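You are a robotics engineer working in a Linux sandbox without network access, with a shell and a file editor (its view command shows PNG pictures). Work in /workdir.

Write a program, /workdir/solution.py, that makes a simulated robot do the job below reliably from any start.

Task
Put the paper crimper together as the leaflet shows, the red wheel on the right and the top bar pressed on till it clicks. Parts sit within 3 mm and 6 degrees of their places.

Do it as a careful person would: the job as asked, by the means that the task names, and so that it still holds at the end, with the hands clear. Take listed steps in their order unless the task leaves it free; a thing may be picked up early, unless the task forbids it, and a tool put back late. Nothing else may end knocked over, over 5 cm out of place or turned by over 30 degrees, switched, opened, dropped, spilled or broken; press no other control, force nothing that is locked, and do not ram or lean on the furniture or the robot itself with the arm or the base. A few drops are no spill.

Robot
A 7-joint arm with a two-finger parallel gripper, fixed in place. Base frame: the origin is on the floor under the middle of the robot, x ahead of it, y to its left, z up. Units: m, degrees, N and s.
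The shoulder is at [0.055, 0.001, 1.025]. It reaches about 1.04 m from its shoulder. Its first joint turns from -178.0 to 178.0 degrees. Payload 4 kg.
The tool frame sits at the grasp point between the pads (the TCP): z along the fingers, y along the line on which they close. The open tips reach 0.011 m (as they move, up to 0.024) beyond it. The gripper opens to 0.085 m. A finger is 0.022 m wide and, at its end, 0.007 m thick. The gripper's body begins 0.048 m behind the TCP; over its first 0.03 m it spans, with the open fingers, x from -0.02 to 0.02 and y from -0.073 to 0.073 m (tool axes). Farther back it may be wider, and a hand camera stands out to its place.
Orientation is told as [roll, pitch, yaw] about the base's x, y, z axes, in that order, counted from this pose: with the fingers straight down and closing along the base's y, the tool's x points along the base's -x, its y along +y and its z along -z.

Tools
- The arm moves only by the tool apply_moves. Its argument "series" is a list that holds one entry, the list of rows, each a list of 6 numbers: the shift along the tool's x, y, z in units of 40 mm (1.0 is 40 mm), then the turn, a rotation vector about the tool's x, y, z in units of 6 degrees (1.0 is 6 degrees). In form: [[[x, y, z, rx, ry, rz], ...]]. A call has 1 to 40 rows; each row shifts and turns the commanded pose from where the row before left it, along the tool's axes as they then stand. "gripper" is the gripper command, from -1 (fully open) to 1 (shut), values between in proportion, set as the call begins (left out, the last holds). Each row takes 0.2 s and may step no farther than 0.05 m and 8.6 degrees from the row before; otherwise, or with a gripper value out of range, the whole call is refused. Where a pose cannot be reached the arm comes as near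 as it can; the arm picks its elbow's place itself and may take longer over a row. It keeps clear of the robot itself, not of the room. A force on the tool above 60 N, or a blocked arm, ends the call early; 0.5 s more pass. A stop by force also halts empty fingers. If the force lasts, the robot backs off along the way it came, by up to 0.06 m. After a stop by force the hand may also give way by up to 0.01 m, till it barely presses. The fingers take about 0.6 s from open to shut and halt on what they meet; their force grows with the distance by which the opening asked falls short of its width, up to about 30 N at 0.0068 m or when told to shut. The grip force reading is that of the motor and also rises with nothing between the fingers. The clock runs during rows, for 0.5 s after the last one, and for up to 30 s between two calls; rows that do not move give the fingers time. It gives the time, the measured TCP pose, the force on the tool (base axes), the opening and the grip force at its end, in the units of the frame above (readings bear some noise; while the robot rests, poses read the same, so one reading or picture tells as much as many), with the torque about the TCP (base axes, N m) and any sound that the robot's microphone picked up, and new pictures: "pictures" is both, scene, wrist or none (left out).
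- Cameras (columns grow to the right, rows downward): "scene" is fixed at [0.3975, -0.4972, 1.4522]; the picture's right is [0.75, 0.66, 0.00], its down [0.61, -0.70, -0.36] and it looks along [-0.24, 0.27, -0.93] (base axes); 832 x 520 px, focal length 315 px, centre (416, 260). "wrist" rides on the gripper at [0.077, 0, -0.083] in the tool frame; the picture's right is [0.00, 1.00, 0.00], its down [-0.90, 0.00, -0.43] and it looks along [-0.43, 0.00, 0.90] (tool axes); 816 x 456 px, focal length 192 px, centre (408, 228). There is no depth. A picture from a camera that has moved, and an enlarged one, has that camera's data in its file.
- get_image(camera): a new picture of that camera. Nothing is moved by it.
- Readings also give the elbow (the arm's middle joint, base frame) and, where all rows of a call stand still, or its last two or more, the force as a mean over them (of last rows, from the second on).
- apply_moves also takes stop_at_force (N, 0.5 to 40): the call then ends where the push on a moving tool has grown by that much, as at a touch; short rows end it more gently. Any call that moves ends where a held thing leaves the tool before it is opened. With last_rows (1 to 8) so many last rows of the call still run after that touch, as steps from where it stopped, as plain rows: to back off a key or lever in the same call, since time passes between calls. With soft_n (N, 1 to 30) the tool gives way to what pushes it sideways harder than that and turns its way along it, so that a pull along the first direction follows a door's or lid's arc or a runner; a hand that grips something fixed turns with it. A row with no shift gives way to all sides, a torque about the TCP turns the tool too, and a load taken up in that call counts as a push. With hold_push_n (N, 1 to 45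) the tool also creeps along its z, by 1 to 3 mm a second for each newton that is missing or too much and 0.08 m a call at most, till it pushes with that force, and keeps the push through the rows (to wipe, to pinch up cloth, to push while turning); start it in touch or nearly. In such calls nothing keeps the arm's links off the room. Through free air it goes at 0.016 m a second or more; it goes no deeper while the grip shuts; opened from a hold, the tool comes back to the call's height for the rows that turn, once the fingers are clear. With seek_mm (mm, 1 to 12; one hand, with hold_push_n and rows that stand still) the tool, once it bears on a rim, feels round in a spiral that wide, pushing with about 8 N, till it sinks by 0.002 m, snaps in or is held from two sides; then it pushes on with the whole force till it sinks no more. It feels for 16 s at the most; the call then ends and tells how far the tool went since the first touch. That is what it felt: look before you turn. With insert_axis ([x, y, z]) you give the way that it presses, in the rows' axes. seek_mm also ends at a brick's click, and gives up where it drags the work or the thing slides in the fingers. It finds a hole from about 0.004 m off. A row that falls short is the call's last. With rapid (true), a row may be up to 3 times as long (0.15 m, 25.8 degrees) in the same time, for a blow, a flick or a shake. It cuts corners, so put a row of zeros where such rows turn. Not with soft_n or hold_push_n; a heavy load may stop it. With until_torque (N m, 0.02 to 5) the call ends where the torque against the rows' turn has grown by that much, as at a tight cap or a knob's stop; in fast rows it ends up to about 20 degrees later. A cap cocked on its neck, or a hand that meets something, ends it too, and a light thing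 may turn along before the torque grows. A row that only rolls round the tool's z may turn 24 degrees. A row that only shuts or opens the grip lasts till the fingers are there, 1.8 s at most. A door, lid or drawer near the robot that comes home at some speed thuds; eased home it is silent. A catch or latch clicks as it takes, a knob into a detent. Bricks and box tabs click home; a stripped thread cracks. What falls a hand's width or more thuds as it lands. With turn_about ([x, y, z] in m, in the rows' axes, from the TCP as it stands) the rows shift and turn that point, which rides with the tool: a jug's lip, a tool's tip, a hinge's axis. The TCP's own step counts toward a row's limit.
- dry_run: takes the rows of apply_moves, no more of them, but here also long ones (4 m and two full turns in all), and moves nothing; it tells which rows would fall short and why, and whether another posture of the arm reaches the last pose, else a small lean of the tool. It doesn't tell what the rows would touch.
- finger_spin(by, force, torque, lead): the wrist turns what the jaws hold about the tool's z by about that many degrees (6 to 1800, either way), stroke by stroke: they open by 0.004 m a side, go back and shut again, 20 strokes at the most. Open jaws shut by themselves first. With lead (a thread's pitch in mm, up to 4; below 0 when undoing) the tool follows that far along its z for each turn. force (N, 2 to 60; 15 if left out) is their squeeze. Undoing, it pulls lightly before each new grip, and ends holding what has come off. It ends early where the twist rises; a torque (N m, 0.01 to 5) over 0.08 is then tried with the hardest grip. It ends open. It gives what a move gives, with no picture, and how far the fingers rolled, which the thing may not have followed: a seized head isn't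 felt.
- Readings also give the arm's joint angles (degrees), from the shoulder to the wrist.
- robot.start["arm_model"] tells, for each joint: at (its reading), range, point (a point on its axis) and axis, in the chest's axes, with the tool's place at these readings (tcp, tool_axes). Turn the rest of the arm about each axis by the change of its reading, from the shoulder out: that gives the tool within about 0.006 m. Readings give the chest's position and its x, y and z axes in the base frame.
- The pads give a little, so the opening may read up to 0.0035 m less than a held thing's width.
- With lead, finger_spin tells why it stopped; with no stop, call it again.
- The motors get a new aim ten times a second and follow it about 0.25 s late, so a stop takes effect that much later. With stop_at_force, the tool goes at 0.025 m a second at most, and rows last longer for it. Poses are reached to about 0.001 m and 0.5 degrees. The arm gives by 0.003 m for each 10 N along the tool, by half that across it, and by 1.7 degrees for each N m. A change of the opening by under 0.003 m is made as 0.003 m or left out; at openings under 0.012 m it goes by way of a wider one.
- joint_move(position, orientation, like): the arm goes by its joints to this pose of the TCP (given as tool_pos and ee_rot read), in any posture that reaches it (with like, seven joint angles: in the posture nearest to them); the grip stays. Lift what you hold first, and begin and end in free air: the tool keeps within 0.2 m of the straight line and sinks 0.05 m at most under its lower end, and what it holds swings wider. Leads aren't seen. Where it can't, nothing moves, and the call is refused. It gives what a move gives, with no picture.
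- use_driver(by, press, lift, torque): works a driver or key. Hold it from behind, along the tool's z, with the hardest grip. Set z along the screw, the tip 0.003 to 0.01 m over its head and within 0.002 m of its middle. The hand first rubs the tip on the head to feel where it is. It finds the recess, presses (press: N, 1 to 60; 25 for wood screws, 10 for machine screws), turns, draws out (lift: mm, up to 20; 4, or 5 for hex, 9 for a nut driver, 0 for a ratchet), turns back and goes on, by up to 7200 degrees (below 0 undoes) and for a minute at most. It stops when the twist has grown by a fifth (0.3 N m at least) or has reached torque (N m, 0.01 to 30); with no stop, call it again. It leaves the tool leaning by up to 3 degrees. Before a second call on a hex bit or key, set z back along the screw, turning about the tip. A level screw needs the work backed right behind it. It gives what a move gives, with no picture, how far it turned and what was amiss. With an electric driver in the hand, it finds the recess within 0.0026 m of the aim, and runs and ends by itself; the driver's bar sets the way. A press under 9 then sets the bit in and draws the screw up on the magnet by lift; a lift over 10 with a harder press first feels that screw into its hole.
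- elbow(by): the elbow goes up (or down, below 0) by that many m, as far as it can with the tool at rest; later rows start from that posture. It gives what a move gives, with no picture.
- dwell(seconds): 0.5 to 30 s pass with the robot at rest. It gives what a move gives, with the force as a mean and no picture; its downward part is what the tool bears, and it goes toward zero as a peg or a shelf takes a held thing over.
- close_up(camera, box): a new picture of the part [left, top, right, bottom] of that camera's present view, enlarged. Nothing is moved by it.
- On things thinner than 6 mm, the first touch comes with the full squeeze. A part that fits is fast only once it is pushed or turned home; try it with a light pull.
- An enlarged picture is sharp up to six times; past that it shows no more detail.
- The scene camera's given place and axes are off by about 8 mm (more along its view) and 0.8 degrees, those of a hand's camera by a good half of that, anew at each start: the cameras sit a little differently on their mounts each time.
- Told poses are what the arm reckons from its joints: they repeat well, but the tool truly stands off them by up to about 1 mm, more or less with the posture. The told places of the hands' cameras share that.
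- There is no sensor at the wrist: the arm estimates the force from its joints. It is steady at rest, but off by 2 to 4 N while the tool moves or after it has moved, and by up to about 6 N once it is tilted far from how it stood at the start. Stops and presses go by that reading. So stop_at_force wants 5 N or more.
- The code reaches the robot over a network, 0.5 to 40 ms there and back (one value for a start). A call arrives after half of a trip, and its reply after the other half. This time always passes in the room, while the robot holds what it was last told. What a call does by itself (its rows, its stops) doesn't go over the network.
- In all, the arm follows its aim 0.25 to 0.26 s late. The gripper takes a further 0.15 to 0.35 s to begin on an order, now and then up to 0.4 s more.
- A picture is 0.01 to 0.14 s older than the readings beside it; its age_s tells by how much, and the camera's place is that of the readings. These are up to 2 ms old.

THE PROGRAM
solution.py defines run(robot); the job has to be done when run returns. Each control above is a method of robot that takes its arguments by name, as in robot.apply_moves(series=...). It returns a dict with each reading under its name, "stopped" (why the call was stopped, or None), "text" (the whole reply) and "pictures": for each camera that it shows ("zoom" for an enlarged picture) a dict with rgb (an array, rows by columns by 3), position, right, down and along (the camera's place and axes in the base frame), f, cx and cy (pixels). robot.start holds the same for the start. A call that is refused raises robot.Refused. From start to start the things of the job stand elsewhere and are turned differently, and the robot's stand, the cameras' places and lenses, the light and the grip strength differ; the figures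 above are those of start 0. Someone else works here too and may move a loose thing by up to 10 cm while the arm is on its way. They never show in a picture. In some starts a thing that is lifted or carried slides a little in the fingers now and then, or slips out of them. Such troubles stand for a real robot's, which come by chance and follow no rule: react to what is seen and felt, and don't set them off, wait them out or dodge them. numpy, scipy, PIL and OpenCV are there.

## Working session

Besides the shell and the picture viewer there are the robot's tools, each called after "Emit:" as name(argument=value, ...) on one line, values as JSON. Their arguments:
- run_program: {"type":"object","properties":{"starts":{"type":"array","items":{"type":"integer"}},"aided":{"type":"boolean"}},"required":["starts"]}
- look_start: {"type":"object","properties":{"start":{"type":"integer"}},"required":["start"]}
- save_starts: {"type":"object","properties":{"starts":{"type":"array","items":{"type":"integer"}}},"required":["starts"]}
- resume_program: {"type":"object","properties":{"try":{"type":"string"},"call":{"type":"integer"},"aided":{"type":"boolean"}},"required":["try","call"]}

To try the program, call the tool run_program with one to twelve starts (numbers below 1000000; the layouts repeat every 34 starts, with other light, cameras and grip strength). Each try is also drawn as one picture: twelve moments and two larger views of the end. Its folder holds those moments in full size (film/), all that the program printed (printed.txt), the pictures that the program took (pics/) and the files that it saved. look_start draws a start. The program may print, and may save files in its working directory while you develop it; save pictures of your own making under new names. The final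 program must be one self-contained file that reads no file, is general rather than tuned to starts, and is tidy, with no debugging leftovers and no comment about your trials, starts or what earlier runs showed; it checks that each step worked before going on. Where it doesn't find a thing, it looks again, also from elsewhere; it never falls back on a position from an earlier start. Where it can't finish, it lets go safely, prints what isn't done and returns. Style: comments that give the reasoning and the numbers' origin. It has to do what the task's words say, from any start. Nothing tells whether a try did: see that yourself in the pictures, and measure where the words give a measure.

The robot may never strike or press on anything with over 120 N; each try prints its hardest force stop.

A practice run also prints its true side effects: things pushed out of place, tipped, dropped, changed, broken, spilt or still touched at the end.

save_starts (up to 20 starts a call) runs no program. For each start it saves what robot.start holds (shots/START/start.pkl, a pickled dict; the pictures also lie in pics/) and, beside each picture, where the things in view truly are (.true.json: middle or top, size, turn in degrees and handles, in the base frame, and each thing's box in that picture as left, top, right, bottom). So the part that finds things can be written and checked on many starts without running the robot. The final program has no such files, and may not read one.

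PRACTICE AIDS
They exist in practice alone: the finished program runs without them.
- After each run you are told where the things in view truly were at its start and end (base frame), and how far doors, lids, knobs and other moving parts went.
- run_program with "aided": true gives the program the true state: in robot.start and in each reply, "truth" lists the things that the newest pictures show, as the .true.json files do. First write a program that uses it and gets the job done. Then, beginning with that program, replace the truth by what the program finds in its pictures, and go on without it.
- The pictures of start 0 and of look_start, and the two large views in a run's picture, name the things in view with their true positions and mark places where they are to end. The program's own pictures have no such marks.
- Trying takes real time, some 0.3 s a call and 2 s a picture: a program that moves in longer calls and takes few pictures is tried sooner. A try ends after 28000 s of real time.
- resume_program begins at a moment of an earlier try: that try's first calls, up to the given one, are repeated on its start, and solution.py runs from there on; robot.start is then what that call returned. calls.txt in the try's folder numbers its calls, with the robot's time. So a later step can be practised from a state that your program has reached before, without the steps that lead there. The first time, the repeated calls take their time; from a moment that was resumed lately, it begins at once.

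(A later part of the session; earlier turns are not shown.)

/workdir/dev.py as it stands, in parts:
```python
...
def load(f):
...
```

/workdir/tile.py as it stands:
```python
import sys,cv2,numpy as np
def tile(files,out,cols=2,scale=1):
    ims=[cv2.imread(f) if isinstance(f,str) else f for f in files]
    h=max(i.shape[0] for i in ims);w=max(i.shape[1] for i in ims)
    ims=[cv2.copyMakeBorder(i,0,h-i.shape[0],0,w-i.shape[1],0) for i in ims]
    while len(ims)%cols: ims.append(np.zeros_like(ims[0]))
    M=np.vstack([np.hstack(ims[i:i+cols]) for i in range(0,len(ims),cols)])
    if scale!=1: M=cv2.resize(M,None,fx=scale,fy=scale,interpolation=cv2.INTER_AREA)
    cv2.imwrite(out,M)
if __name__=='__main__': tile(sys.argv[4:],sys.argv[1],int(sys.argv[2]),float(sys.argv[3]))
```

```bash
cd /workdir; cat src/80_job.py
```

```text
# ---------------------------------------------------------------------------
# The job
# ---------------------------------------------------------------------------

TABLE_HEIGHT = 0.74     # a usual work table; a first guess only, the frame's pictures tell the true height


class Job:
    def __init__(self, robot):
        self.robot = robot
        self.arm = Arm(robot)
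        self.bench = None
        self.held = None            # the Grip while a part is in the fingers
        self.fallen = {}            # for kinds that may now lie any way up: where the hand last had one
        self.setbacks = 0           # in the present step
        self.missed = []            # a kind for each time that one was not where it had been seen
        self.stale = True           # whether the table has to be looked over again

    # -- getting about -------------------------------------------------------

    def travel(self, goal, gap=None):
        """Takes the hand, and what it holds, through free air to the goal."""
        arm = self.arm
        load = self.held and (self.held.kind.shape, self.held.hold)
        planner = Planner(arm, self.bench)
        way = planner.way(arm.aim, goal, max(arm.gap, gap or 0), load)
        if way is None:
            raise Setback("no free way")
        if not arm.follow(way, gap=gap):
            raise Setback("stopped on the way")
        # The third joint tells how far the elbow has drifted aside.
        if not self.held and abs(arm.reply["joint angles"][2]) > 30 and planner.room(goal, arm.gap) >= 0.012:
            arm.swing(goal)

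    def view_from(self, tool, points):
        """An enlarged picture of the points from about that pose."""
        planner = Planner(self.arm, self.bench)
        for _ in range(20):
            tool = planner.eased(tool)
            if planner.room(tool, FULL_GAP) >= 0.012:
                break
            tool = raised(tool, 0.01)
        self.travel(tool, FULL_GAP)
        return self.arm.look(points)

    # -- the first look round ------------------------------------------------

    def green_spots(self, views):
        """Places at table height that are green in the views, the greenest first.

        Something green at another height falls on a different place in each view.
        """
        line = np.arange(-1, 1, 0.005)
        grid = np.stack([*np.meshgrid(line, line), np.full((len(line), len(line)), TABLE_HEIGHT + 0.02)], -1)
        votes = sum(view.read(green(view.rgb), grid) for view in views)
        radius = np.linalg.norm((grid - self.arm.shoulder)[..., :2], axis=-1)
        return [grid[int(v), int(u)] for u, v in peaks(votes * ((radius > 0.3) & (radius < 0.9)), 16, 25, 3)]

    def find_frame(self):
        """Goes over the frame, and returns the picture of it from there and its pose in that picture."""
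        arm, home = self.arm, self.arm.aim
        views = [View(picture) for picture in self.robot.start["pictures"].values()]

        def feel_toward(tool):
            """Nothing is known of the walls yet: goes slowly, and stops at a touch."""
            return arm.follow([tool], step=0.005, turn=4, stop_at_force=12)

        def spots():
            yield from self.green_spots(views)
            for twist in (-120, 0, 120):
                feel_toward(pose(home[:3, 3], tool_axes(arm.azimuth(home[:3, 3]) + 180 + twist)))
                views.append(arm.look())
            yield from self.green_spots(views)

        for count, spot in enumerate(spots()):
            # The fingers stay 0.3 m over the table, higher than the leaflets, and the camera looks back at the spot.
            tool = pose(spot - 0.11 * arm.outward(spot), tool_axes(arm.azimuth(spot) + 180))
            tool[2, 3] = TABLE_HEIGHT + 0.31
            while arm.posture(tool).slack < 0.02:
                tool = shifted(tool, -0.01 * arm.outward(spot))
            # The greenest spot is all but sure to be the frame, with free air above it.
            if count == 0 or feel_toward(tool):
                arm.swing(tool)
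                view = arm.look(spot + box((-0.15, 0.15), (-0.15, 0.15), (0, 0.02)))
                paint, middle = green(view.rgb), FRAME.corners.mean(0)
                for radius in (0.08, 0.02):
                    # The outline changes with the angle of view, so a wide search is followed by a narrow one.
                    guesses = spun(pose(TABLE_HEIGHT * UP), middle, spot, 360)
                    finds = locate([(view, paint)], FRAME, guesses, radius, sink=0.01)
                    spot = apply(finds[0].pose, middle) if finds else spot
                # The camera's tilt on its mount is not known yet, so the test allows for one.
                if finds and plausible(settle([(view, paint)], FRAME, finds[0].pose, sink=0.01, tilt=1)):
                    return view, finds[0].pose
        raise GiveUp("the green frame is not to be seen")

    def measure_frame(self):
        """Looks at the frame from both sides, which tells its pose and how the camera sits on the hand."""
        arm = self.arm
        view, frame = self.find_frame()
        wide = arm.look()
        self.bench = bench = Bench(frame)
        bench.note_edges(wide)
        bench.note_light(wide)
        views, frames = [view], [frame]
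        for twist, pitch in ((-70, 25), (0, 5), (70, 25), (40, 0), (-40, 0)):
            target = apply(bench.frame, (0, -0.02, 0.04))
            tool = arm.viewpoint(target, arm.azimuth(target) + 180 + twist, pitch, 0.23)
            view = self.view_from(tool, apply(bench.frame, FRAME.corners * 1.15))
            finds = locate([(view, green(view.rgb))], FRAME, [bench.frame], 0.025, sink=0.01, tilt=1)
            if finds and plausible(finds[0]):
                views.append(view)
                frames.append(finds[0].pose)
            if len(views) == 4:
                break
        arm.mount, bench.frame, edges = calibrate(views, frames)
        if len(views) < 4 or edges < 0.45:
            raise Setback("the pictures of the frame do not agree")
        wide.camera = nudged(wide.told, arm.mount)
        bench.note_edges(wide)
        return True

    def survey(self, step):
        """Looks over the table, from more and more places till a loose part for that step is found."""
        bench, kind, views, searched = self.bench, step.kind, [], []
        # (across the table, turn of the camera from the back); from either side, the uprights hide little.
        for lookouts in ([(-0.13, 0), (0.13, 0)], [(0, 60), (0, -60)], [(-0.27, 0), (0.27, 0)]):
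            for x, turn in lookouts:
                tool = bench.frame @ pose((x, -0.11, 0.26), tool_axes(turn - 90, 10))
                ground = box((1.3 * x - 0.22, 1.3 * x + 0.22), (-0.21, 0.14), (0, 0.02))
                views.append(self.view_from(tool, apply(bench.frame, ground)))
            # After setbacks, more views make it likelier that something new is learnt.
            if len(views) < min(self.setbacks, 6):
                continue
            bench.take_stock(views)
            if kind in self.fallen or (len(views) > 2 and not bench.loose[kind]):
                self.search_closely(step, searched)
                bench.note_clutter(views)
            # A part that has been overlooked could get shut in by the others, so that is worth two more views.
            complete = all(len(bench.loose[other]) == bench.wanted(other) or other in self.fallen for other in KINDS)
            if bench.loose[kind] and (complete or len(views) > 2):
                self.stale = False
                return
        raise Impasse(f"the {kind.name} is not to be found")

    def search_closely(self, step, searched):
        """From afar it can't be told how a fallen part lies: goes round each place where it may be."""
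        bench, kind = self.bench, step.kind
        last = self.fallen.setdefault(kind, bench.frame[:3, 3])
        spots = [apply(T, kind.mark) for T in bench.loose[kind]] + [last]
        spots += sorted(bench.spots[kind], key=lambda spot: np.linalg.norm(spot - last))
        bench.loose[kind] = []
        # Parts lie, and fall, within 0.45 m of the frame; farther off are the things of other jobs.
        fresh = (spot for spot in spots if np.hypot(*(spot - bench.frame[:3, 3])[:2]) < 0.45
                 and all(np.hypot(*(spot - at)[:2]) > 0.03 for at in searched))
        for spot in itertools.islice(fresh, 4):
            target = bench.under(spot) + 0.03 * UP
            half = 0.04 + 0.5 * np.ptp(kind.shape.corners, axis=0).max()
            views = [self.view_from(tool, target + box((-half, half), (-half, half), (-0.03, 0.05)))
                     for tool in self.viewpoints(target)]
            find = bench.identify(kind, views, target, bench.frame @ step.seat)
            searched.append(spot if find is None else apply(find.pose, kind.mark))
            if find is not None:
                bench.replace(kind, None, find.pose)
            if len(bench.loose[kind]) == bench.wanted(kind):
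                break

    def viewpoints(self, target):
        """Poses for a look at the target from three sides, the ones from which the work hides least of it."""
        arm, chosen = self.arm, []
        points = target + box(*[(-0.015, 0, 0.015)] * 2, [-0.01])
        work = [(FRAME, self.bench.frame)] + [(kind.shape, T) for kind, T in self.bench.fitted]

        def hidden(tool):
            return hidden_by(work, points, arm.camera_at(tool)[:3, 3]).sum()

        for twists in ((-100, -135, -65), (0, 30, -30), (100, 135, 65)):
            # Among equals, each setback brings another one to the front.
            chosen.append(min((arm.viewpoint(target, arm.azimuth(target) + 180 + twist, pitch, 0.2)
                               for pitch in (0, 20) for twist in np.roll(twists, self.setbacks)), key=hidden))
        return chosen

    # -- taking and putting --------------------------------------------------

    def sighted(self, kind, T):
        """Where the thing thought to lie at T is seen now, or None; if it is hidden from here, T is trusted."""
        view = self.arm.look(around(kind.shape, T, 0.015))
        find = self.bench.refind(kind, T, view)
        if find is not None:
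            return find.pose
        if view.share_in_sight(kind.shape, T, self.bench.things(but=T)) < 0.5:
            return T
        # Once, someone may have moved it; a second time, something else may have been taken for it from afar.
        if kind in self.missed:
            self.fallen.setdefault(kind, T[:3, 3])
        self.missed.append(kind)
        return None

    def take(self, T, grip, rough=False):
        """Picks up the thing thought to lie at T, looking at it from above and again between the fingers."""
        arm, bench, kind = self.arm, self.bench, grip.kind
        self.travel(raised(grip.tool, LIFT), grip.gap)
        now = self.sighted(kind, T)
        if now is None:
            # If it still lies there, it does not show well from this side.
            bench.failed.append(grip.tool)
            raise Setback("the part is gone")
        tool = now @ inv(grip.hold)
        tool[2, 3] = max(tool[2, 3], grip.tool[2, 3] - MM)
        bench.replace(kind, T, now)
        planner = Planner(arm, bench, now, spare=2)
        if planner.tightness(tool, grip.gap, LIFT) == np.inf:
            return False
        free = shifted(tool, planner.draw_out(grip._replace(tool=tool)))
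        arm.follow([raised(tool, LIFT), raised(tool, 0.03)], step=0.015)
        between = self.sighted(kind, now) if arm.follow([tool], step=0.005, stop_at_force=8) else None
        if between is None or distance(between, now) > max((grip.gap - grip.width) / 2, 0.005):
            bench.failed.append(tool)
            arm.follow([raised(tool, LIFT)], step=0.015)
            raise Setback("the fingers did not come down round the part")
        arm.set_gap(0)
        bench.replace(kind, now, None)
        # Taken across its corners, a thing turns square to the pads; none is thinner than 8 mm.
        self.held = grip._replace(tool=free, width=max(arm.gap, 0.008) if rough else grip.width)
        if not self.holding():
            # Whatever is pinched still lies on the table.
            bench.failed.append(tool)
            arm.set_gap(grip.gap)
        elif distance(free, tool) > MM:
            arm.follow([free], step=0.005, stop_at_force=10)
        if not (self.holding() and arm.follow([raised(arm.aim, LIFT)], step=0.012) and self.holding()):
            raise Setback("the part was not lifted")
        return True

    def holding(self):
        """The pads give, so the opening reads up to 3.5 mm under the width."""
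        return self.held is not None and -4.5 * MM < self.arm.gap - self.held.width < 2.5 * MM

    def measure_hold(self, with_frame):
        """How the part sits in the fingers; the frame is fitted in the same picture, so their errors cancel."""
        arm, bench, shape = self.arm, self.bench, self.held.kind.shape
        points = around(shape, arm.tool @ self.held.hold, 0.012)
        view = arm.look(np.vstack([points, apply(bench.frame, FRAME.corners)]) if with_frame else points)
        find = bench.in_hand(self.held, view)
        if find is None:
            raise Setback("the part is not in the fingers as it should be")
        self.held = self.held._replace(hold=inv(view.tool) @ find.pose)
        if with_frame:
            others = bench.things()[1:] + [(shape, find.pose)]
            frame, edges = fit_lying([view], FRAME, bench.frame, [1.5, 1, 0.7, 0.5], others,
                                     slide=MM, spin=0.2, sink=0.3 * MM)
            if edges > 0.45:
                return frame @ inv(bench.frame)
        return np.eye(4)

    def put(self, goals, hover, with_frame):
        """Brings the held part down onto the best of the goals, till it touches; returns that goal."""
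        arm, planner = self.arm, Planner(self.arm, self.bench, spare=2)
        correction, chosen = np.eye(4), []
        for _ in range(5):
            grip = self.held
            goal = planner.landing(grip.hold, grip.width, chosen, hover)[1]
            kept = goal is not None
            if not kept:
                goal = planner.landing(grip.hold, grip.width, goals, hover)[1]
            if goal is None:
                raise Setback("the part has slid too far in the fingers")
            chosen, tool = [(0, goal)], correction @ goal @ inv(grip.hold)
            if kept and distance(arm.aim, raised(tool, hover)) < 2 * MM and angle_between(arm.aim, tool) < 2:
                break
            if kept:
                arm.follow([raised(tool, hover + 0.006), raised(tool, hover)], step=0.008, turn=4)
            else:
                # The first look is from higher up, in case the part has slid down on the way.
                self.travel(planner.eased(raised(tool, hover + 0.012)))
            if not self.holding():
                raise Setback("the part slipped out")
            correction = self.measure_hold(with_frame)
        else:
            raise Setback("the part does not keep still in the fingers")
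        arm.follow([raised(tool, hover - 0.003)], step=0.005)
        # The arm gives by 3 mm for 10 N, so the aim lies well below the goal.
        arm.follow([raised(tool, -0.008)], step=0.004, stop_at_force=9)
        if not self.holding():
            raise Setback("the part slipped out")
        return correction @ goal

    def short_of(self, goal):
        """How far the held part is still above the goal."""
        return (self.arm.tool @ self.held.hold)[2, 3] - goal[2, 3]

    def let_go(self, rise):
        """Opens by 4 mm a side and rises straight up, at least till the part is out from between the fingers."""
        arm, grip, self.held = self.arm, self.held, None
        top = apply(arm.tool @ grip.hold, grip.kind.shape.corners)[:, 2].max()
        rise = max(rise, top + 0.01 - apply(arm.tool, hand(grip.width).corners)[:, 2].min())
        arm.set_gap(grip.width + 8 * MM)
        arm.follow([Planner(arm, self.bench).eased(raised(arm.aim, rise))], step=0.012)

    def lay_aside(self, step, T):
        """Moves a part that cannot go straight in from where it lies, or is in the way."""
        kind, planner = step.kind, Planner(self.arm, self.bench, T)
        # From its long edge, a nudge lays a flat part down; grips would have to stand it on end first.
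        nudge = abs(T[2, 1]) > 0.95 and planner.toppling(kind, T) is not None
        plan = None if nudge else planner.elsewhere(step, T)
        if plan is not None:
            if self.take(T, plan[0]):
                # Should the part have slid up between the pads, the tips meet the table a little before it does.
                self.put([(5 * up, raised(plan[1], up * MM)) for up in (0, 2, 4, 6)], 0.02, with_frame=False)
                self.let_go(LIFT)
                self.bench.replace(kind, None, plan[1])
                self.note_moved(kind, plan[1][:3, 3])
            return
        careful = Planner(self.arm, self.bench, T, spare=5)
        fishing = careful.fishing(kind, T)
        pushing = planner.push(kind, T) or (None if fishing and fishing[0] < 120 else careful.drag(kind, T))
        # A block is quickly fished out; a larger part is safer pushed.
        if pushing and not (fishing and fishing[0] + (-40 if kind is BLOCK else 40) < pushing[0]):
            self.push(kind, T, *pushing[1:])
        elif not fishing:
            raise Impasse(f"there is no way to take the {kind.name}")
        elif self.take(T, fishing[1], rough=True):
            # How it sits in the fingers is not known, so it is set down by touch and then looked for anew.
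            self.held = self.held._replace(tool=fishing[2])
            self.recover()

    def push(self, kind, T, behind, gap, end):
        """Brings the fingertips down behind the thing lying at T, or onto it, and moves it along."""
        arm = self.arm
        self.travel(raised(behind, LIFT), gap)
        self.bench.failed.append(behind)
        if self.sighted(kind, T) is None:
            raise Setback("the part is gone")
        arm.follow([behind], step=0.005, stop_at_force=8)
        if distance(arm.aim, behind) < 0.005:
            arm.follow([behind, end], step=0.005, stop_at_force=16)
        # The tips draw back a little first, so as not to brush the part as they rise.
        back = shifted(arm.aim, 0.003 * unit(behind[:3, 3] - end[:3, 3]))
        arm.follow([back, raised(back, LIFT)], step=0.012)
        self.note_moved(kind, T[:3, 3] + (end - behind)[:3, 3])
        self.stale = True

    def note_moved(self, kind, point):
        if kind in self.fallen:
            self.fallen[kind] = point

    # -- the leaflet's steps -------------------------------------------------

    def in_the_way(self, step):
        """A loose part beside the frame that the red wheel would come down on or shut in, with its step; or None."""
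        wheel = apply(self.bench.frame @ step.seat, step.kind.shape.skin)
        for other in STEPS[1:] if step.kind is RED_ROLLER else ():
            for T in self.bench.loose[other.kind]:
                apart = cKDTree(wheel[:, :2]).query(apply(T, other.kind.shape.skin)[:, :2])[0].min()
                if apart < 0.04:
                    planner = Planner(self.arm, self.bench, T)
                    planner.obstacles = np.vstack([planner.obstacles, wheel])
                    if apart < 0.005 or not planner.open_grips(other.kind, T):
                        return other, T
        return None

    def in_place(self, step, T, allowed):
        """Whether a part at T is in its seat, by that share of the 3 mm and 6 degrees that the task allows."""
        seat = self.bench.frame @ step.seat
        if step.kind.twofold and T[:3, 0] @ seat[:3, 0] < 0:
            seat = seat @ HALF_TURN
        # How a roller is turned about its own axis does not matter.
        askew = np.degrees(np.linalg.norm(T[:3, 0] - seat[:3, 0])) if step.kind.rolls else angle_between(T, seat)
        return distance(T, seat) < allowed * 3 * MM and askew < allowed * 6

    def seated(self, step, T):
        """Looks whether the part just left at T is still there and sits well."""
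        return self.sits(step, T, self.arm.look(around(step.kind.shape, T, 0.015)), 0.7)

    def sits(self, step, T, view, allowed):
        bench, kind = self.bench, step.kind
        find = settle([(view, bench.colour_of(kind, view))], kind.shape, T, bench.things(but=T),
                      slide=MM, spin=1, sink=MM, tilt=1)
        return confirms(find) and self.in_place(step, find.pose, allowed)

    def astray(self):
        """Looks the finished crimper over; returns the steps whose part is not seen in place."""
        arm, bench = self.arm, self.bench
        target = apply(bench.frame, (0, -0.02, 0.05))
        # The bar hides the blocks, but it also shuts them in, and it can't go home on one that stands too high.
        doubts = [(step, fitted) for step, fitted in zip(STEPS, bench.fitted) if step.kind is not BLOCK]
        for turn in (-130, -50, -90):
            tool = arm.viewpoint(target, heading(bench.frame[:3, 0]) + turn + 180, -20, 0.2)
            view = self.view_from(tool, around(FRAME, bench.frame, 0.025))
            doubts = [(step, fitted) for step, fitted in doubts if not self.sits(step, fitted[1], view, 1.0)]
            if not doubts:
                break
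        return [step for step, _ in doubts]

    def clicked(self):
        """The bar snaps as it goes home, and pops if it is pulled off again."""
        latch = [sound for sound in self.arm.sounds if sound.startswith(("snap", "click", "pop"))]
        return bool(latch) and not latch[-1].startswith("pop")

    def press(self, T):
        """Presses the bar lying at T with the shut fingertips till it clicks; push fits take 30 N at most."""
        arm, planner = self.arm, Planner(self.arm, self.bench)
        if distance(arm.aim, T) > 0.1:
            # The bar was found on its pins, not just put there.
            self.travel(raised(next((grip.tool for grip in planner.grips(BAR, T)), arm.aim), 0.04))
        for along, force in ((0, 32), (0, 40), (-0.035, 40), (0.035, 40)):
            if self.clicked():
                break
            tool = pose(apply(T, (along, 0, 0.012)) - tip_reach(0) * arm.aim[:3, 2], arm.aim[:3, :3])
            arm.follow([raised(tool, 0.016)], step=0.012, gap=0)
            arm.set_gap(0)
            # Short rows, since the stop comes a quarter of a second late; arm and stand give by up to 0.7 mm per N.
            arm.follow([raised(tool, -0.03)], step=0.0015, stop_at_force=force)
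            arm.follow([raised(tool, 0.02)], step=0.008)
        arm.follow([planner.eased(raised(arm.aim, 0.025))], step=0.012, gap=FULL_GAP)

    def bring(self, step):
        """One move toward the step: clearing the way, turning the part, or putting it in; then returns its pose."""
        arm, bench, kind = self.arm, self.bench, step.kind
        if self.in_the_way(step):
            return self.lay_aside(*self.in_the_way(step))
        # A block that has fallen onto the frame goes first: it may lie in the other one's way.
        aloft = [T for T in bench.loose[kind] if bench.over_table(kind.shape, T) > 0.02]
        plans = [(Planner(arm, bench, T).straight_in(step, T), T) for T in aloft or bench.loose[kind]]
        # Of the two blocks, the nearer one is taken unless it is a good deal harder to grip.
        seat = bench.frame @ step.seat
        grip, T = min(plans, key=lambda plan: plan[0].cost + 200 * distance(plan[1], seat) if plan[0] else np.inf)
        if grip is None:
            return self.lay_aside(step, T)
        if not self.take(T, grip):
            return None
        # Caught on top, a part stops 8 mm under its hover; 3 mm farther down it is past the chamfers.
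        caught = min(step.hover - 0.011, 0.008)
        for _ in range(3):
            seat = self.put(Planner(arm, bench).seats(step), step.hover, with_frame=True)
            if self.short_of(seat) >= caught:
                arm.feel_in()
            if self.short_of(seat) < caught:
                self.let_go(max(step.hover, 0.04))
                return seat
            arm.follow([raised(arm.aim, step.hover - self.short_of(seat))], step=0.01)
        raise Setback("the part does not go in")

    def try_step(self, step):
        """Tells whether the step is done after one more move."""
        bench, kind = self.bench, step.kind
        if self.stale or not bench.loose[kind]:
            self.survey(step)
        T = next((T for T in bench.loose[kind] if self.in_place(step, T, 0.85)), None)
        if T is None:
            T = self.bring(step)
            if T is None:
                return False
            if not self.seated(step, T):
                self.fallen[kind] = T[:3, 3]
                raise Setback("the part does not sit")
        if kind is BAR:
            self.press(T)
            if not self.clicked():
                raise GiveUp("the top bar lies on its pins but has not clicked")
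        bench.replace(kind, T, None)
        bench.fitted.append((kind, T))
        return True

    def recover(self):
        """Puts back what is still in the fingers, lifts the hand clear, and forgets where the loose things lay."""
        arm = self.arm
        if self.bench is None:
            return
        if self.held:
            kind = self.held.kind
            if arm.command == 1:
                arm.set_gap(0)
            if arm.command == 1 and arm.gap > 3 * MM:
                self.put_back()
            self.held, self.fallen[kind] = None, arm.tool[:3, 3]
        rise = max(0, self.bench.level + 0.14 - arm.aim[2, 3])
        arm.follow([Planner(arm, self.bench).eased(raised(arm.aim, rise))], step=0.012)
        self.stale = True

    def put_back(self):
        """Lowers the held part where it was taken, till it touches."""
        arm, grip = self.arm, self.held
        try:
            self.travel(raised(grip.tool, LIFT))
        except Setback:
            if arm.gap < 3 * MM:
                return
        arm.follow([raised(arm.aim, grip.tool[2, 3] - arm.aim[2, 3] - 0.004)], step=0.004, stop_at_force=7)
        self.held = grip._replace(width=arm.gap + 2 * MM)
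        self.let_go(LIFT)

    def persist(self, action, tries):
        """Repeats the action till it says that it is done, or has come to nothing three times."""
        why, impasses, self.setbacks = "no try got it in", 0, 0
        for _ in range(tries):
            try:
                if action():
                    return
            except (Setback, ValueError) as setback:
                # A picture with nothing of use in it leaves a fit without data, which numpy tells by a ValueError.
                why = setback
                impasses += isinstance(setback, Impasse)
                if impasses == 3:
                    break
                self.setbacks += 1
                self.recover()
        raise GiveUp(why)

    def work(self):
        self.persist(self.measure_frame, 2)
        for step in STEPS:
            # A fallen block takes up to four moves to get it in, and may fall more than once.
            self.persist(functools.partial(self.try_step, step), 30)
        return self.astray()


def run(robot):
    job = Job(robot)
    try:
        astray = job.work()
    except (GiveUp, Setback, ValueError, robot.Refused) as why:
        with contextlib.suppress(robot.Refused):
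            job.recover()
        left = STEPS[len(job.bench.fitted) if job.bench else 0:]
        print(f"Not finished: {why}. Not fitted: {', '.join(step.kind.name for step in left)}.")
    else:
        if astray:
            print(f"The top bar has clicked, but not seen in place: {', '.join(step.kind.name for step in astray)}.")
        else:
            print("The crimper is put together, and the top bar has clicked.")
```

```bash
cd /workdir; p=runs/027_start68/pics; python - <<'E'
import cv2,glob
from tile import tile
fs=sorted(glob.glob('runs/027_start68/pics/*_zoom.png'))
fs=[f for f in fs if 78<=int(f.split('/')[-1][:3])<=262]
ims=[]
for f in fs:
    im=cv2.imread(f); s=min(256/im.shape[1],170/im.shape[0]); im=cv2.resize(im,None,fx=s,fy=s,interpolation=cv2.INTER_AREA)
    cv2.putText(im,f.split('/')[-1][:3],(3,16),0,0.55,(0,255,255),2); ims.append(im)
print(len(ims))
tile(ims[:30],'/tmp/a.png',6); tile(ims[30:],'/tmp/b.png',6)
E
```

```text
58
```

View /tmp/a.png

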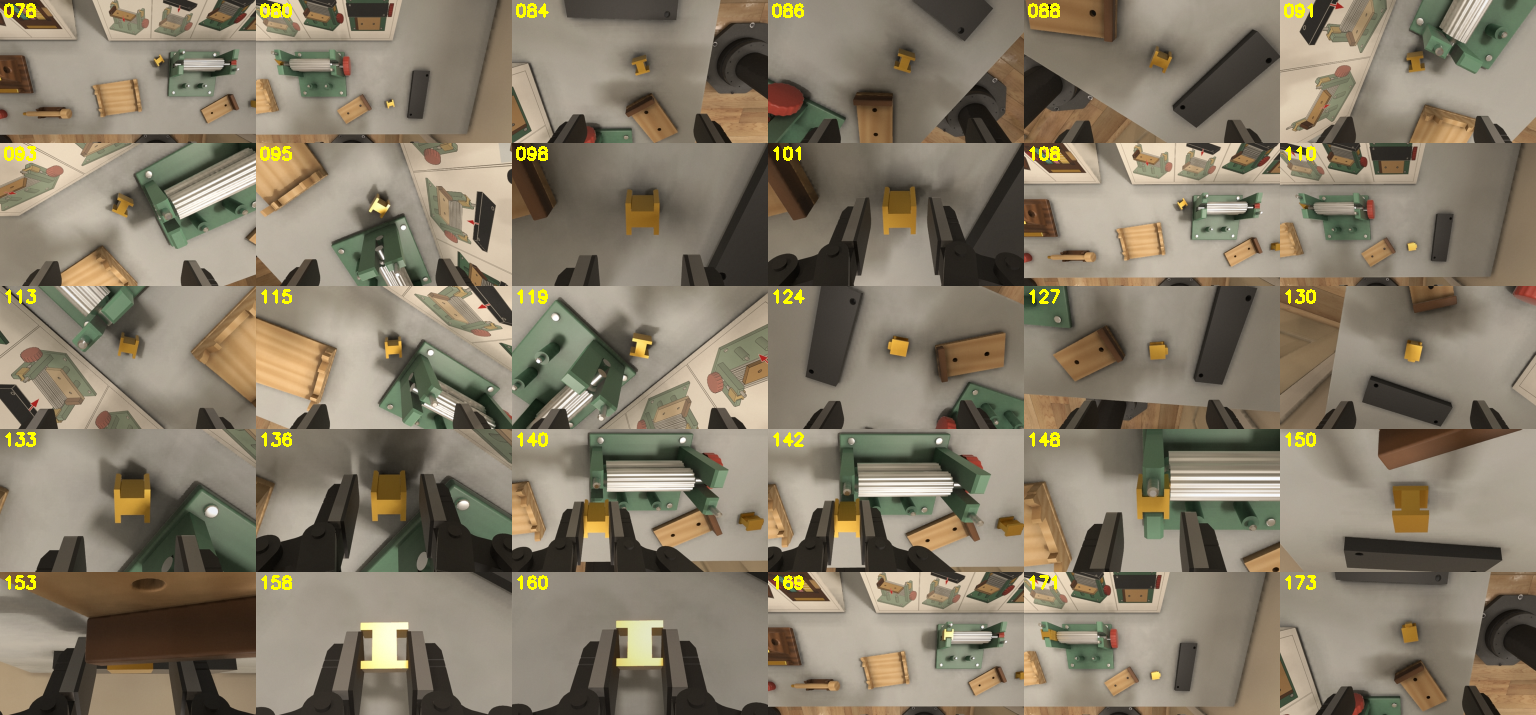

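View /tmp/b.png

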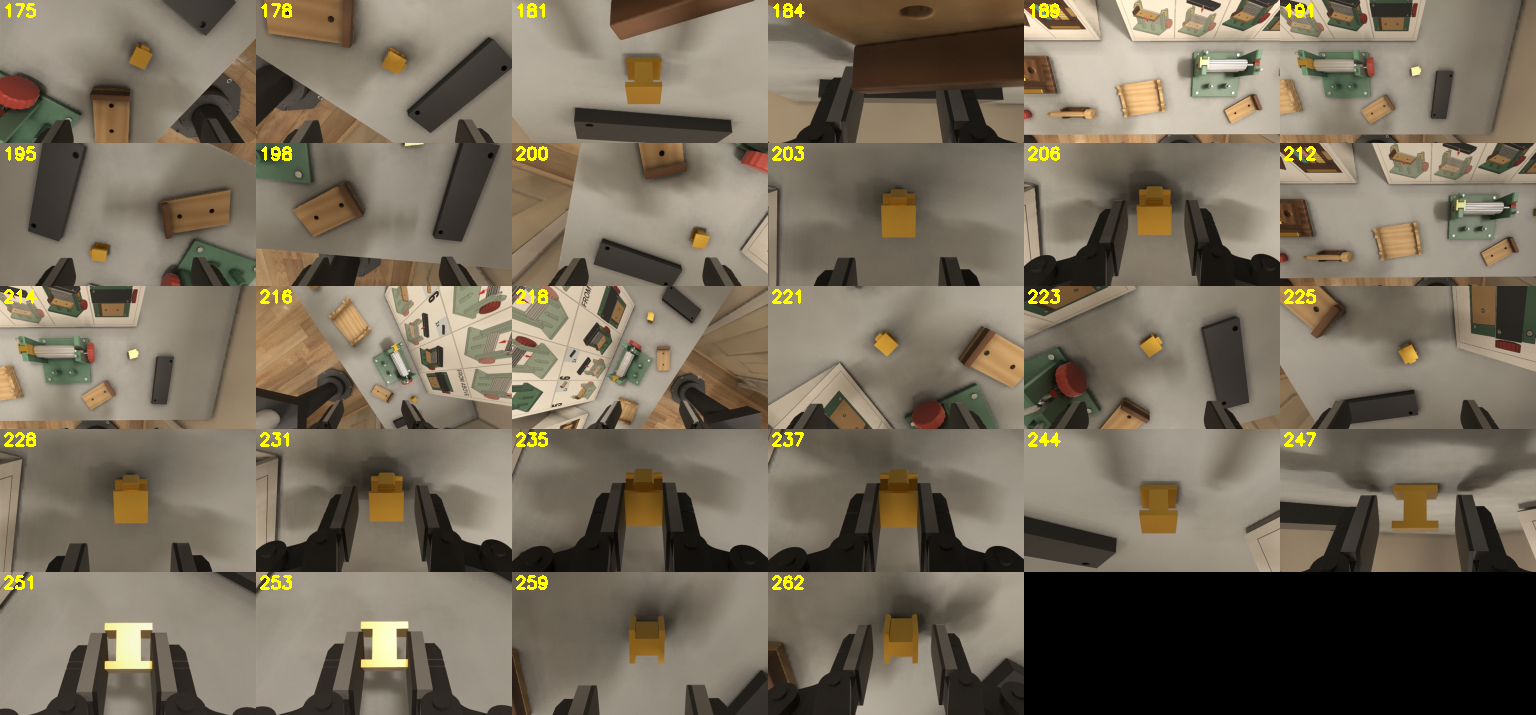

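```bash
cd /workdir; cat > t30.py <<'E'
import numpy as np
# true end places of run 027: red, plain, block, block, plate, bar (x, y, z, turn)
D={58:[(.533,.39,.774,-135),(.524,.397,.798,45),(.565,.358,.815,135),(.485,.437,.815,135),(.491,.363,.788,-45),(.525,.397,.834,135)],
59:[(.568,.354,.774,45),(.56,.362,.798,-135),(.52,.402,.815,135),(.6,.322,.815,-45),(.527,.328,.788,-45),(.56,.362,.834,-45)],
60:[(.532,.46,.774,45),(.524,.468,.798,-135),(.485,.508,.815,135),(.565,.428,.815,-45),(.491,.435,.788,-45),(.525,.468,.834,-45)],
61:[(.567,.354,.774,45),(.56,.363,.798,-135),(.52,.402,.815,-45),(.599,.322,.815,-45),(.526,.328,.788,-45),(.56,.362,.834,-45)],
62:[(.603,.389,.774,45),(.596,.398,.798,-135),(.635,.358,.815,-45),(.556,.437,.815,-45),(.562,.364,.788,-45),(.595,.397,.834,-45)],
63:[(.567,.425,.774,45),(.56,.433,.798,-135),(.521,.472,.815,135),(.599,.393,.815,-45),(.526,.399,.788,-45),(.56,.433,.834,-45)],
64:[(.497,.425,.774,45),(.489,.433,.798,-135),(.529,.393,.815,-45),(.45,.472,.815,-45),(.456,.399,.788,-45),(.489,.433,.834,-45)],
65:[(.497,.496,.774,-135),(.489,.503,.798,45),(.529,.464,.815,135),(.45,.543,.815,135),(.456,.47,.788,-45),(.489,.503,.834,135)],
66:[(.532,.461,.774,45),(.524,.468,.798,-135),(.485,.508,.815,-45),(.564,.429,.815,135),(.491,.434,.788,-45),(.525,.468,.834,-45)],
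67:[(.532,.461,.774,-135),(.525,.468,.798,45),(.485,.508,.815,-45),(.565,.428,.815,-45),(.491,.434,.788,-45),(.525,.468,.834,-45)],
68:[(.461,-.531,.774,-45),(.468,-.524,.798,135),(.508,-.485,.815,45),(.429,-.564,.815,45),(.435,-.49,.788,-136),(.468,-.524,.834,-135)],
69:[(.603,.32,.774,-135),(.595,.326,.798,45),(.555,.366,.815,135),(.635,.287,.815,135),(.562,.293,.788,-45),(.595,.327,.834,135)]}
for s,d in D.items():
    d=np.array(d); a=np.radians(-135 if s==68 else -45)
    R=np.array([[np.cos(a),np.sin(a)],[-np.sin(a),np.cos(a)]])
    p=(d[:,:2]-d[5,:2])@R.T*1000
    if p[2,0]>0: p[[2,3]]=p[[3,2]]
    want=np.array([(10.5,0),(0,0),(-56,0),(56,0),(0,-48),(0,0)])
    print(s,'worst mm %.1f'%np.linalg.norm(p-want,axis=1).max(),'worst deg',np.abs((d[:,3]+45+45)%90-45).max(),'wheel right',p[0,0]>5,'plate turn',d[4,3]-np.degrees(a))
E
python t30.py
python - <<'E'
import cv2,glob,json,numpy as np
from tile import tile
for s in range(58,70):
    fs=sorted(glob.glob(f'runs/027_start{s}/pics/*_zoom.png'))
    zs=[]
    for f in fs:
        j=json.load(open(f[:-4]+'.json')); z=j['position'][2] if 'position' in j else None
        zs.append(z)
    print(s,' '.join('H' if z>1.04 else '.' for z in zs))
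E
grep -n -i -E "trial|start [0-9]|run [0-9]|earlier run|debug|TODO|open\(|pickle|imwrite|truth" solution.py; awk 'length>120' solution.py | wc -l; grep -n "print(" solution.py
```

```text
58 worst mm 1.0 worst deg 0.0 wheel right True plate turn 0.0
59 worst mm 0.9 worst deg 0.0 wheel right True plate turn 0.0
60 worst mm 1.0 worst deg 0.0 wheel right True plate turn 0.0
61 worst mm 1.0 worst deg 0.0 wheel right True plate turn 0.0
62 worst mm 1.4 worst deg 0.0 wheel right True plate turn 0.0
63 worst mm 0.8 worst deg 0.0 wheel right True plate turn 0.0
64 worst mm 0.9 worst deg 0.0 wheel right True plate turn 0.0
65 worst mm 1.3 worst deg 0.0 wheel right True plate turn 0.0
66 worst mm 1.0 worst deg 0.0 wheel right True plate turn 0.0
67 worst mm 0.6 worst deg 0.0 wheel right True plate turn 0.0
68 worst mm 0.9 worst deg 1.0 wheel right True plate turn -1.0
69 worst mm 1.0 worst deg 0.0 wheel right True plate turn 0.0
58 H . . . H H . . . . . . . . . . . . . . . . . . . . . . . . . . . . . . . .
59 H . . . H H . . . . . . . . . . . . . . . . . . . . . . . . . . . H H . . . . . . . . .
60 H . . . H H . . . . . . . . . . . . . . . . . H H . . . . . . . . . . . . . . . . .
61 H . . . H H . . . . . . . . . . . . . . . . . H H . . . . . . . . . . . . . . . . . . . . . . .
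62 H . . . H H . . . . . . . . . . . . . . . . . . . . . . . . . . H H . H H . . . . . . .
63 H . . . H H . . . . . . . . . . . . . . . . . . . . . H H . . . . . . . . . . . . . . . . .
64 H . . . H H . . . . . . . . . . . . . . . . . . . . . . . . . . . . . . . . . . . . . . . .
65 H . . . H H . . . . . . . . . . . . . . . . . . . . . . . . . . . . . . . H H . . . . . . . . .
66 H . . . H H . . . . . . . . . . . . . . . . . . . . . . . . . . . . . . .
67 H . . . H H . . . . . . . . . . . . . . . . . . . . . . . . . . . . . . . . . . .
68 H . . . H H . . . . . . . . . . . . H H . . . . . . . . H H . . . . . . . . . . . . . . . H H . . . . . H H . . . . . H H H H . . . . . . . . . . . . . . . . . . . . . . . . . . . .
69 H . . . H H H H . . . . . . . . . . . . . . . . . . . . . H H . . . . . . . . . . . . . . . . .
0
2198:        print(f"Not finished: {why}. Not fitted: {', '.join(step.kind.name for step in left)}.")
2201:            print(f"The top bar has clicked, but not seen in place: {', '.join(step.kind.name for step in astray)}.")
2203:            print("The crimper is put together, and the top bar has clicked.")
```

```bash
cd /workdir; python - <<'E'
import cv2,glob,json,numpy as np
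from tile import tile
def th(s,f):
    im=cv2.imread(f); k=min(220/im.shape[1],130/im.shape[0]); im=cv2.resize(im,None,fx=k,fy=k,interpolation=cv2.INTER_AREA)
    cv2.putText(im,f'{s}:'+f.split('/')[-1][:3],(3,14),0,0.45,(0,255,255),2); return im
ims=[]
for s in (59,60,61,62,63,65,69):
    fs=sorted(glob.glob(f'runs/027_start{s}/pics/*_zoom.png'))
    H=[json.load(open(f[:-4]+'.json'))['position'][2]>1.04 for f in fs]
    i=next(k for k in range(9,len(fs)) if H[k])
    ims+=[th(s,f) for f in fs[i-3:i+5]]
tile(ims,'/tmp/a.png',8)
ims=[]
for s in (64,67):
    fs=sorted(glob.glob(f'runs/027_start{s}/pics/*_zoom.png'))[6:]
    t=[th(s,f) for f in fs]
    while len(t)%8: t.append(np.zeros_like(t[0]))
    ims+=t
tile(ims,'/tmp/b.png',8)
E
```

```text
(no output)
```

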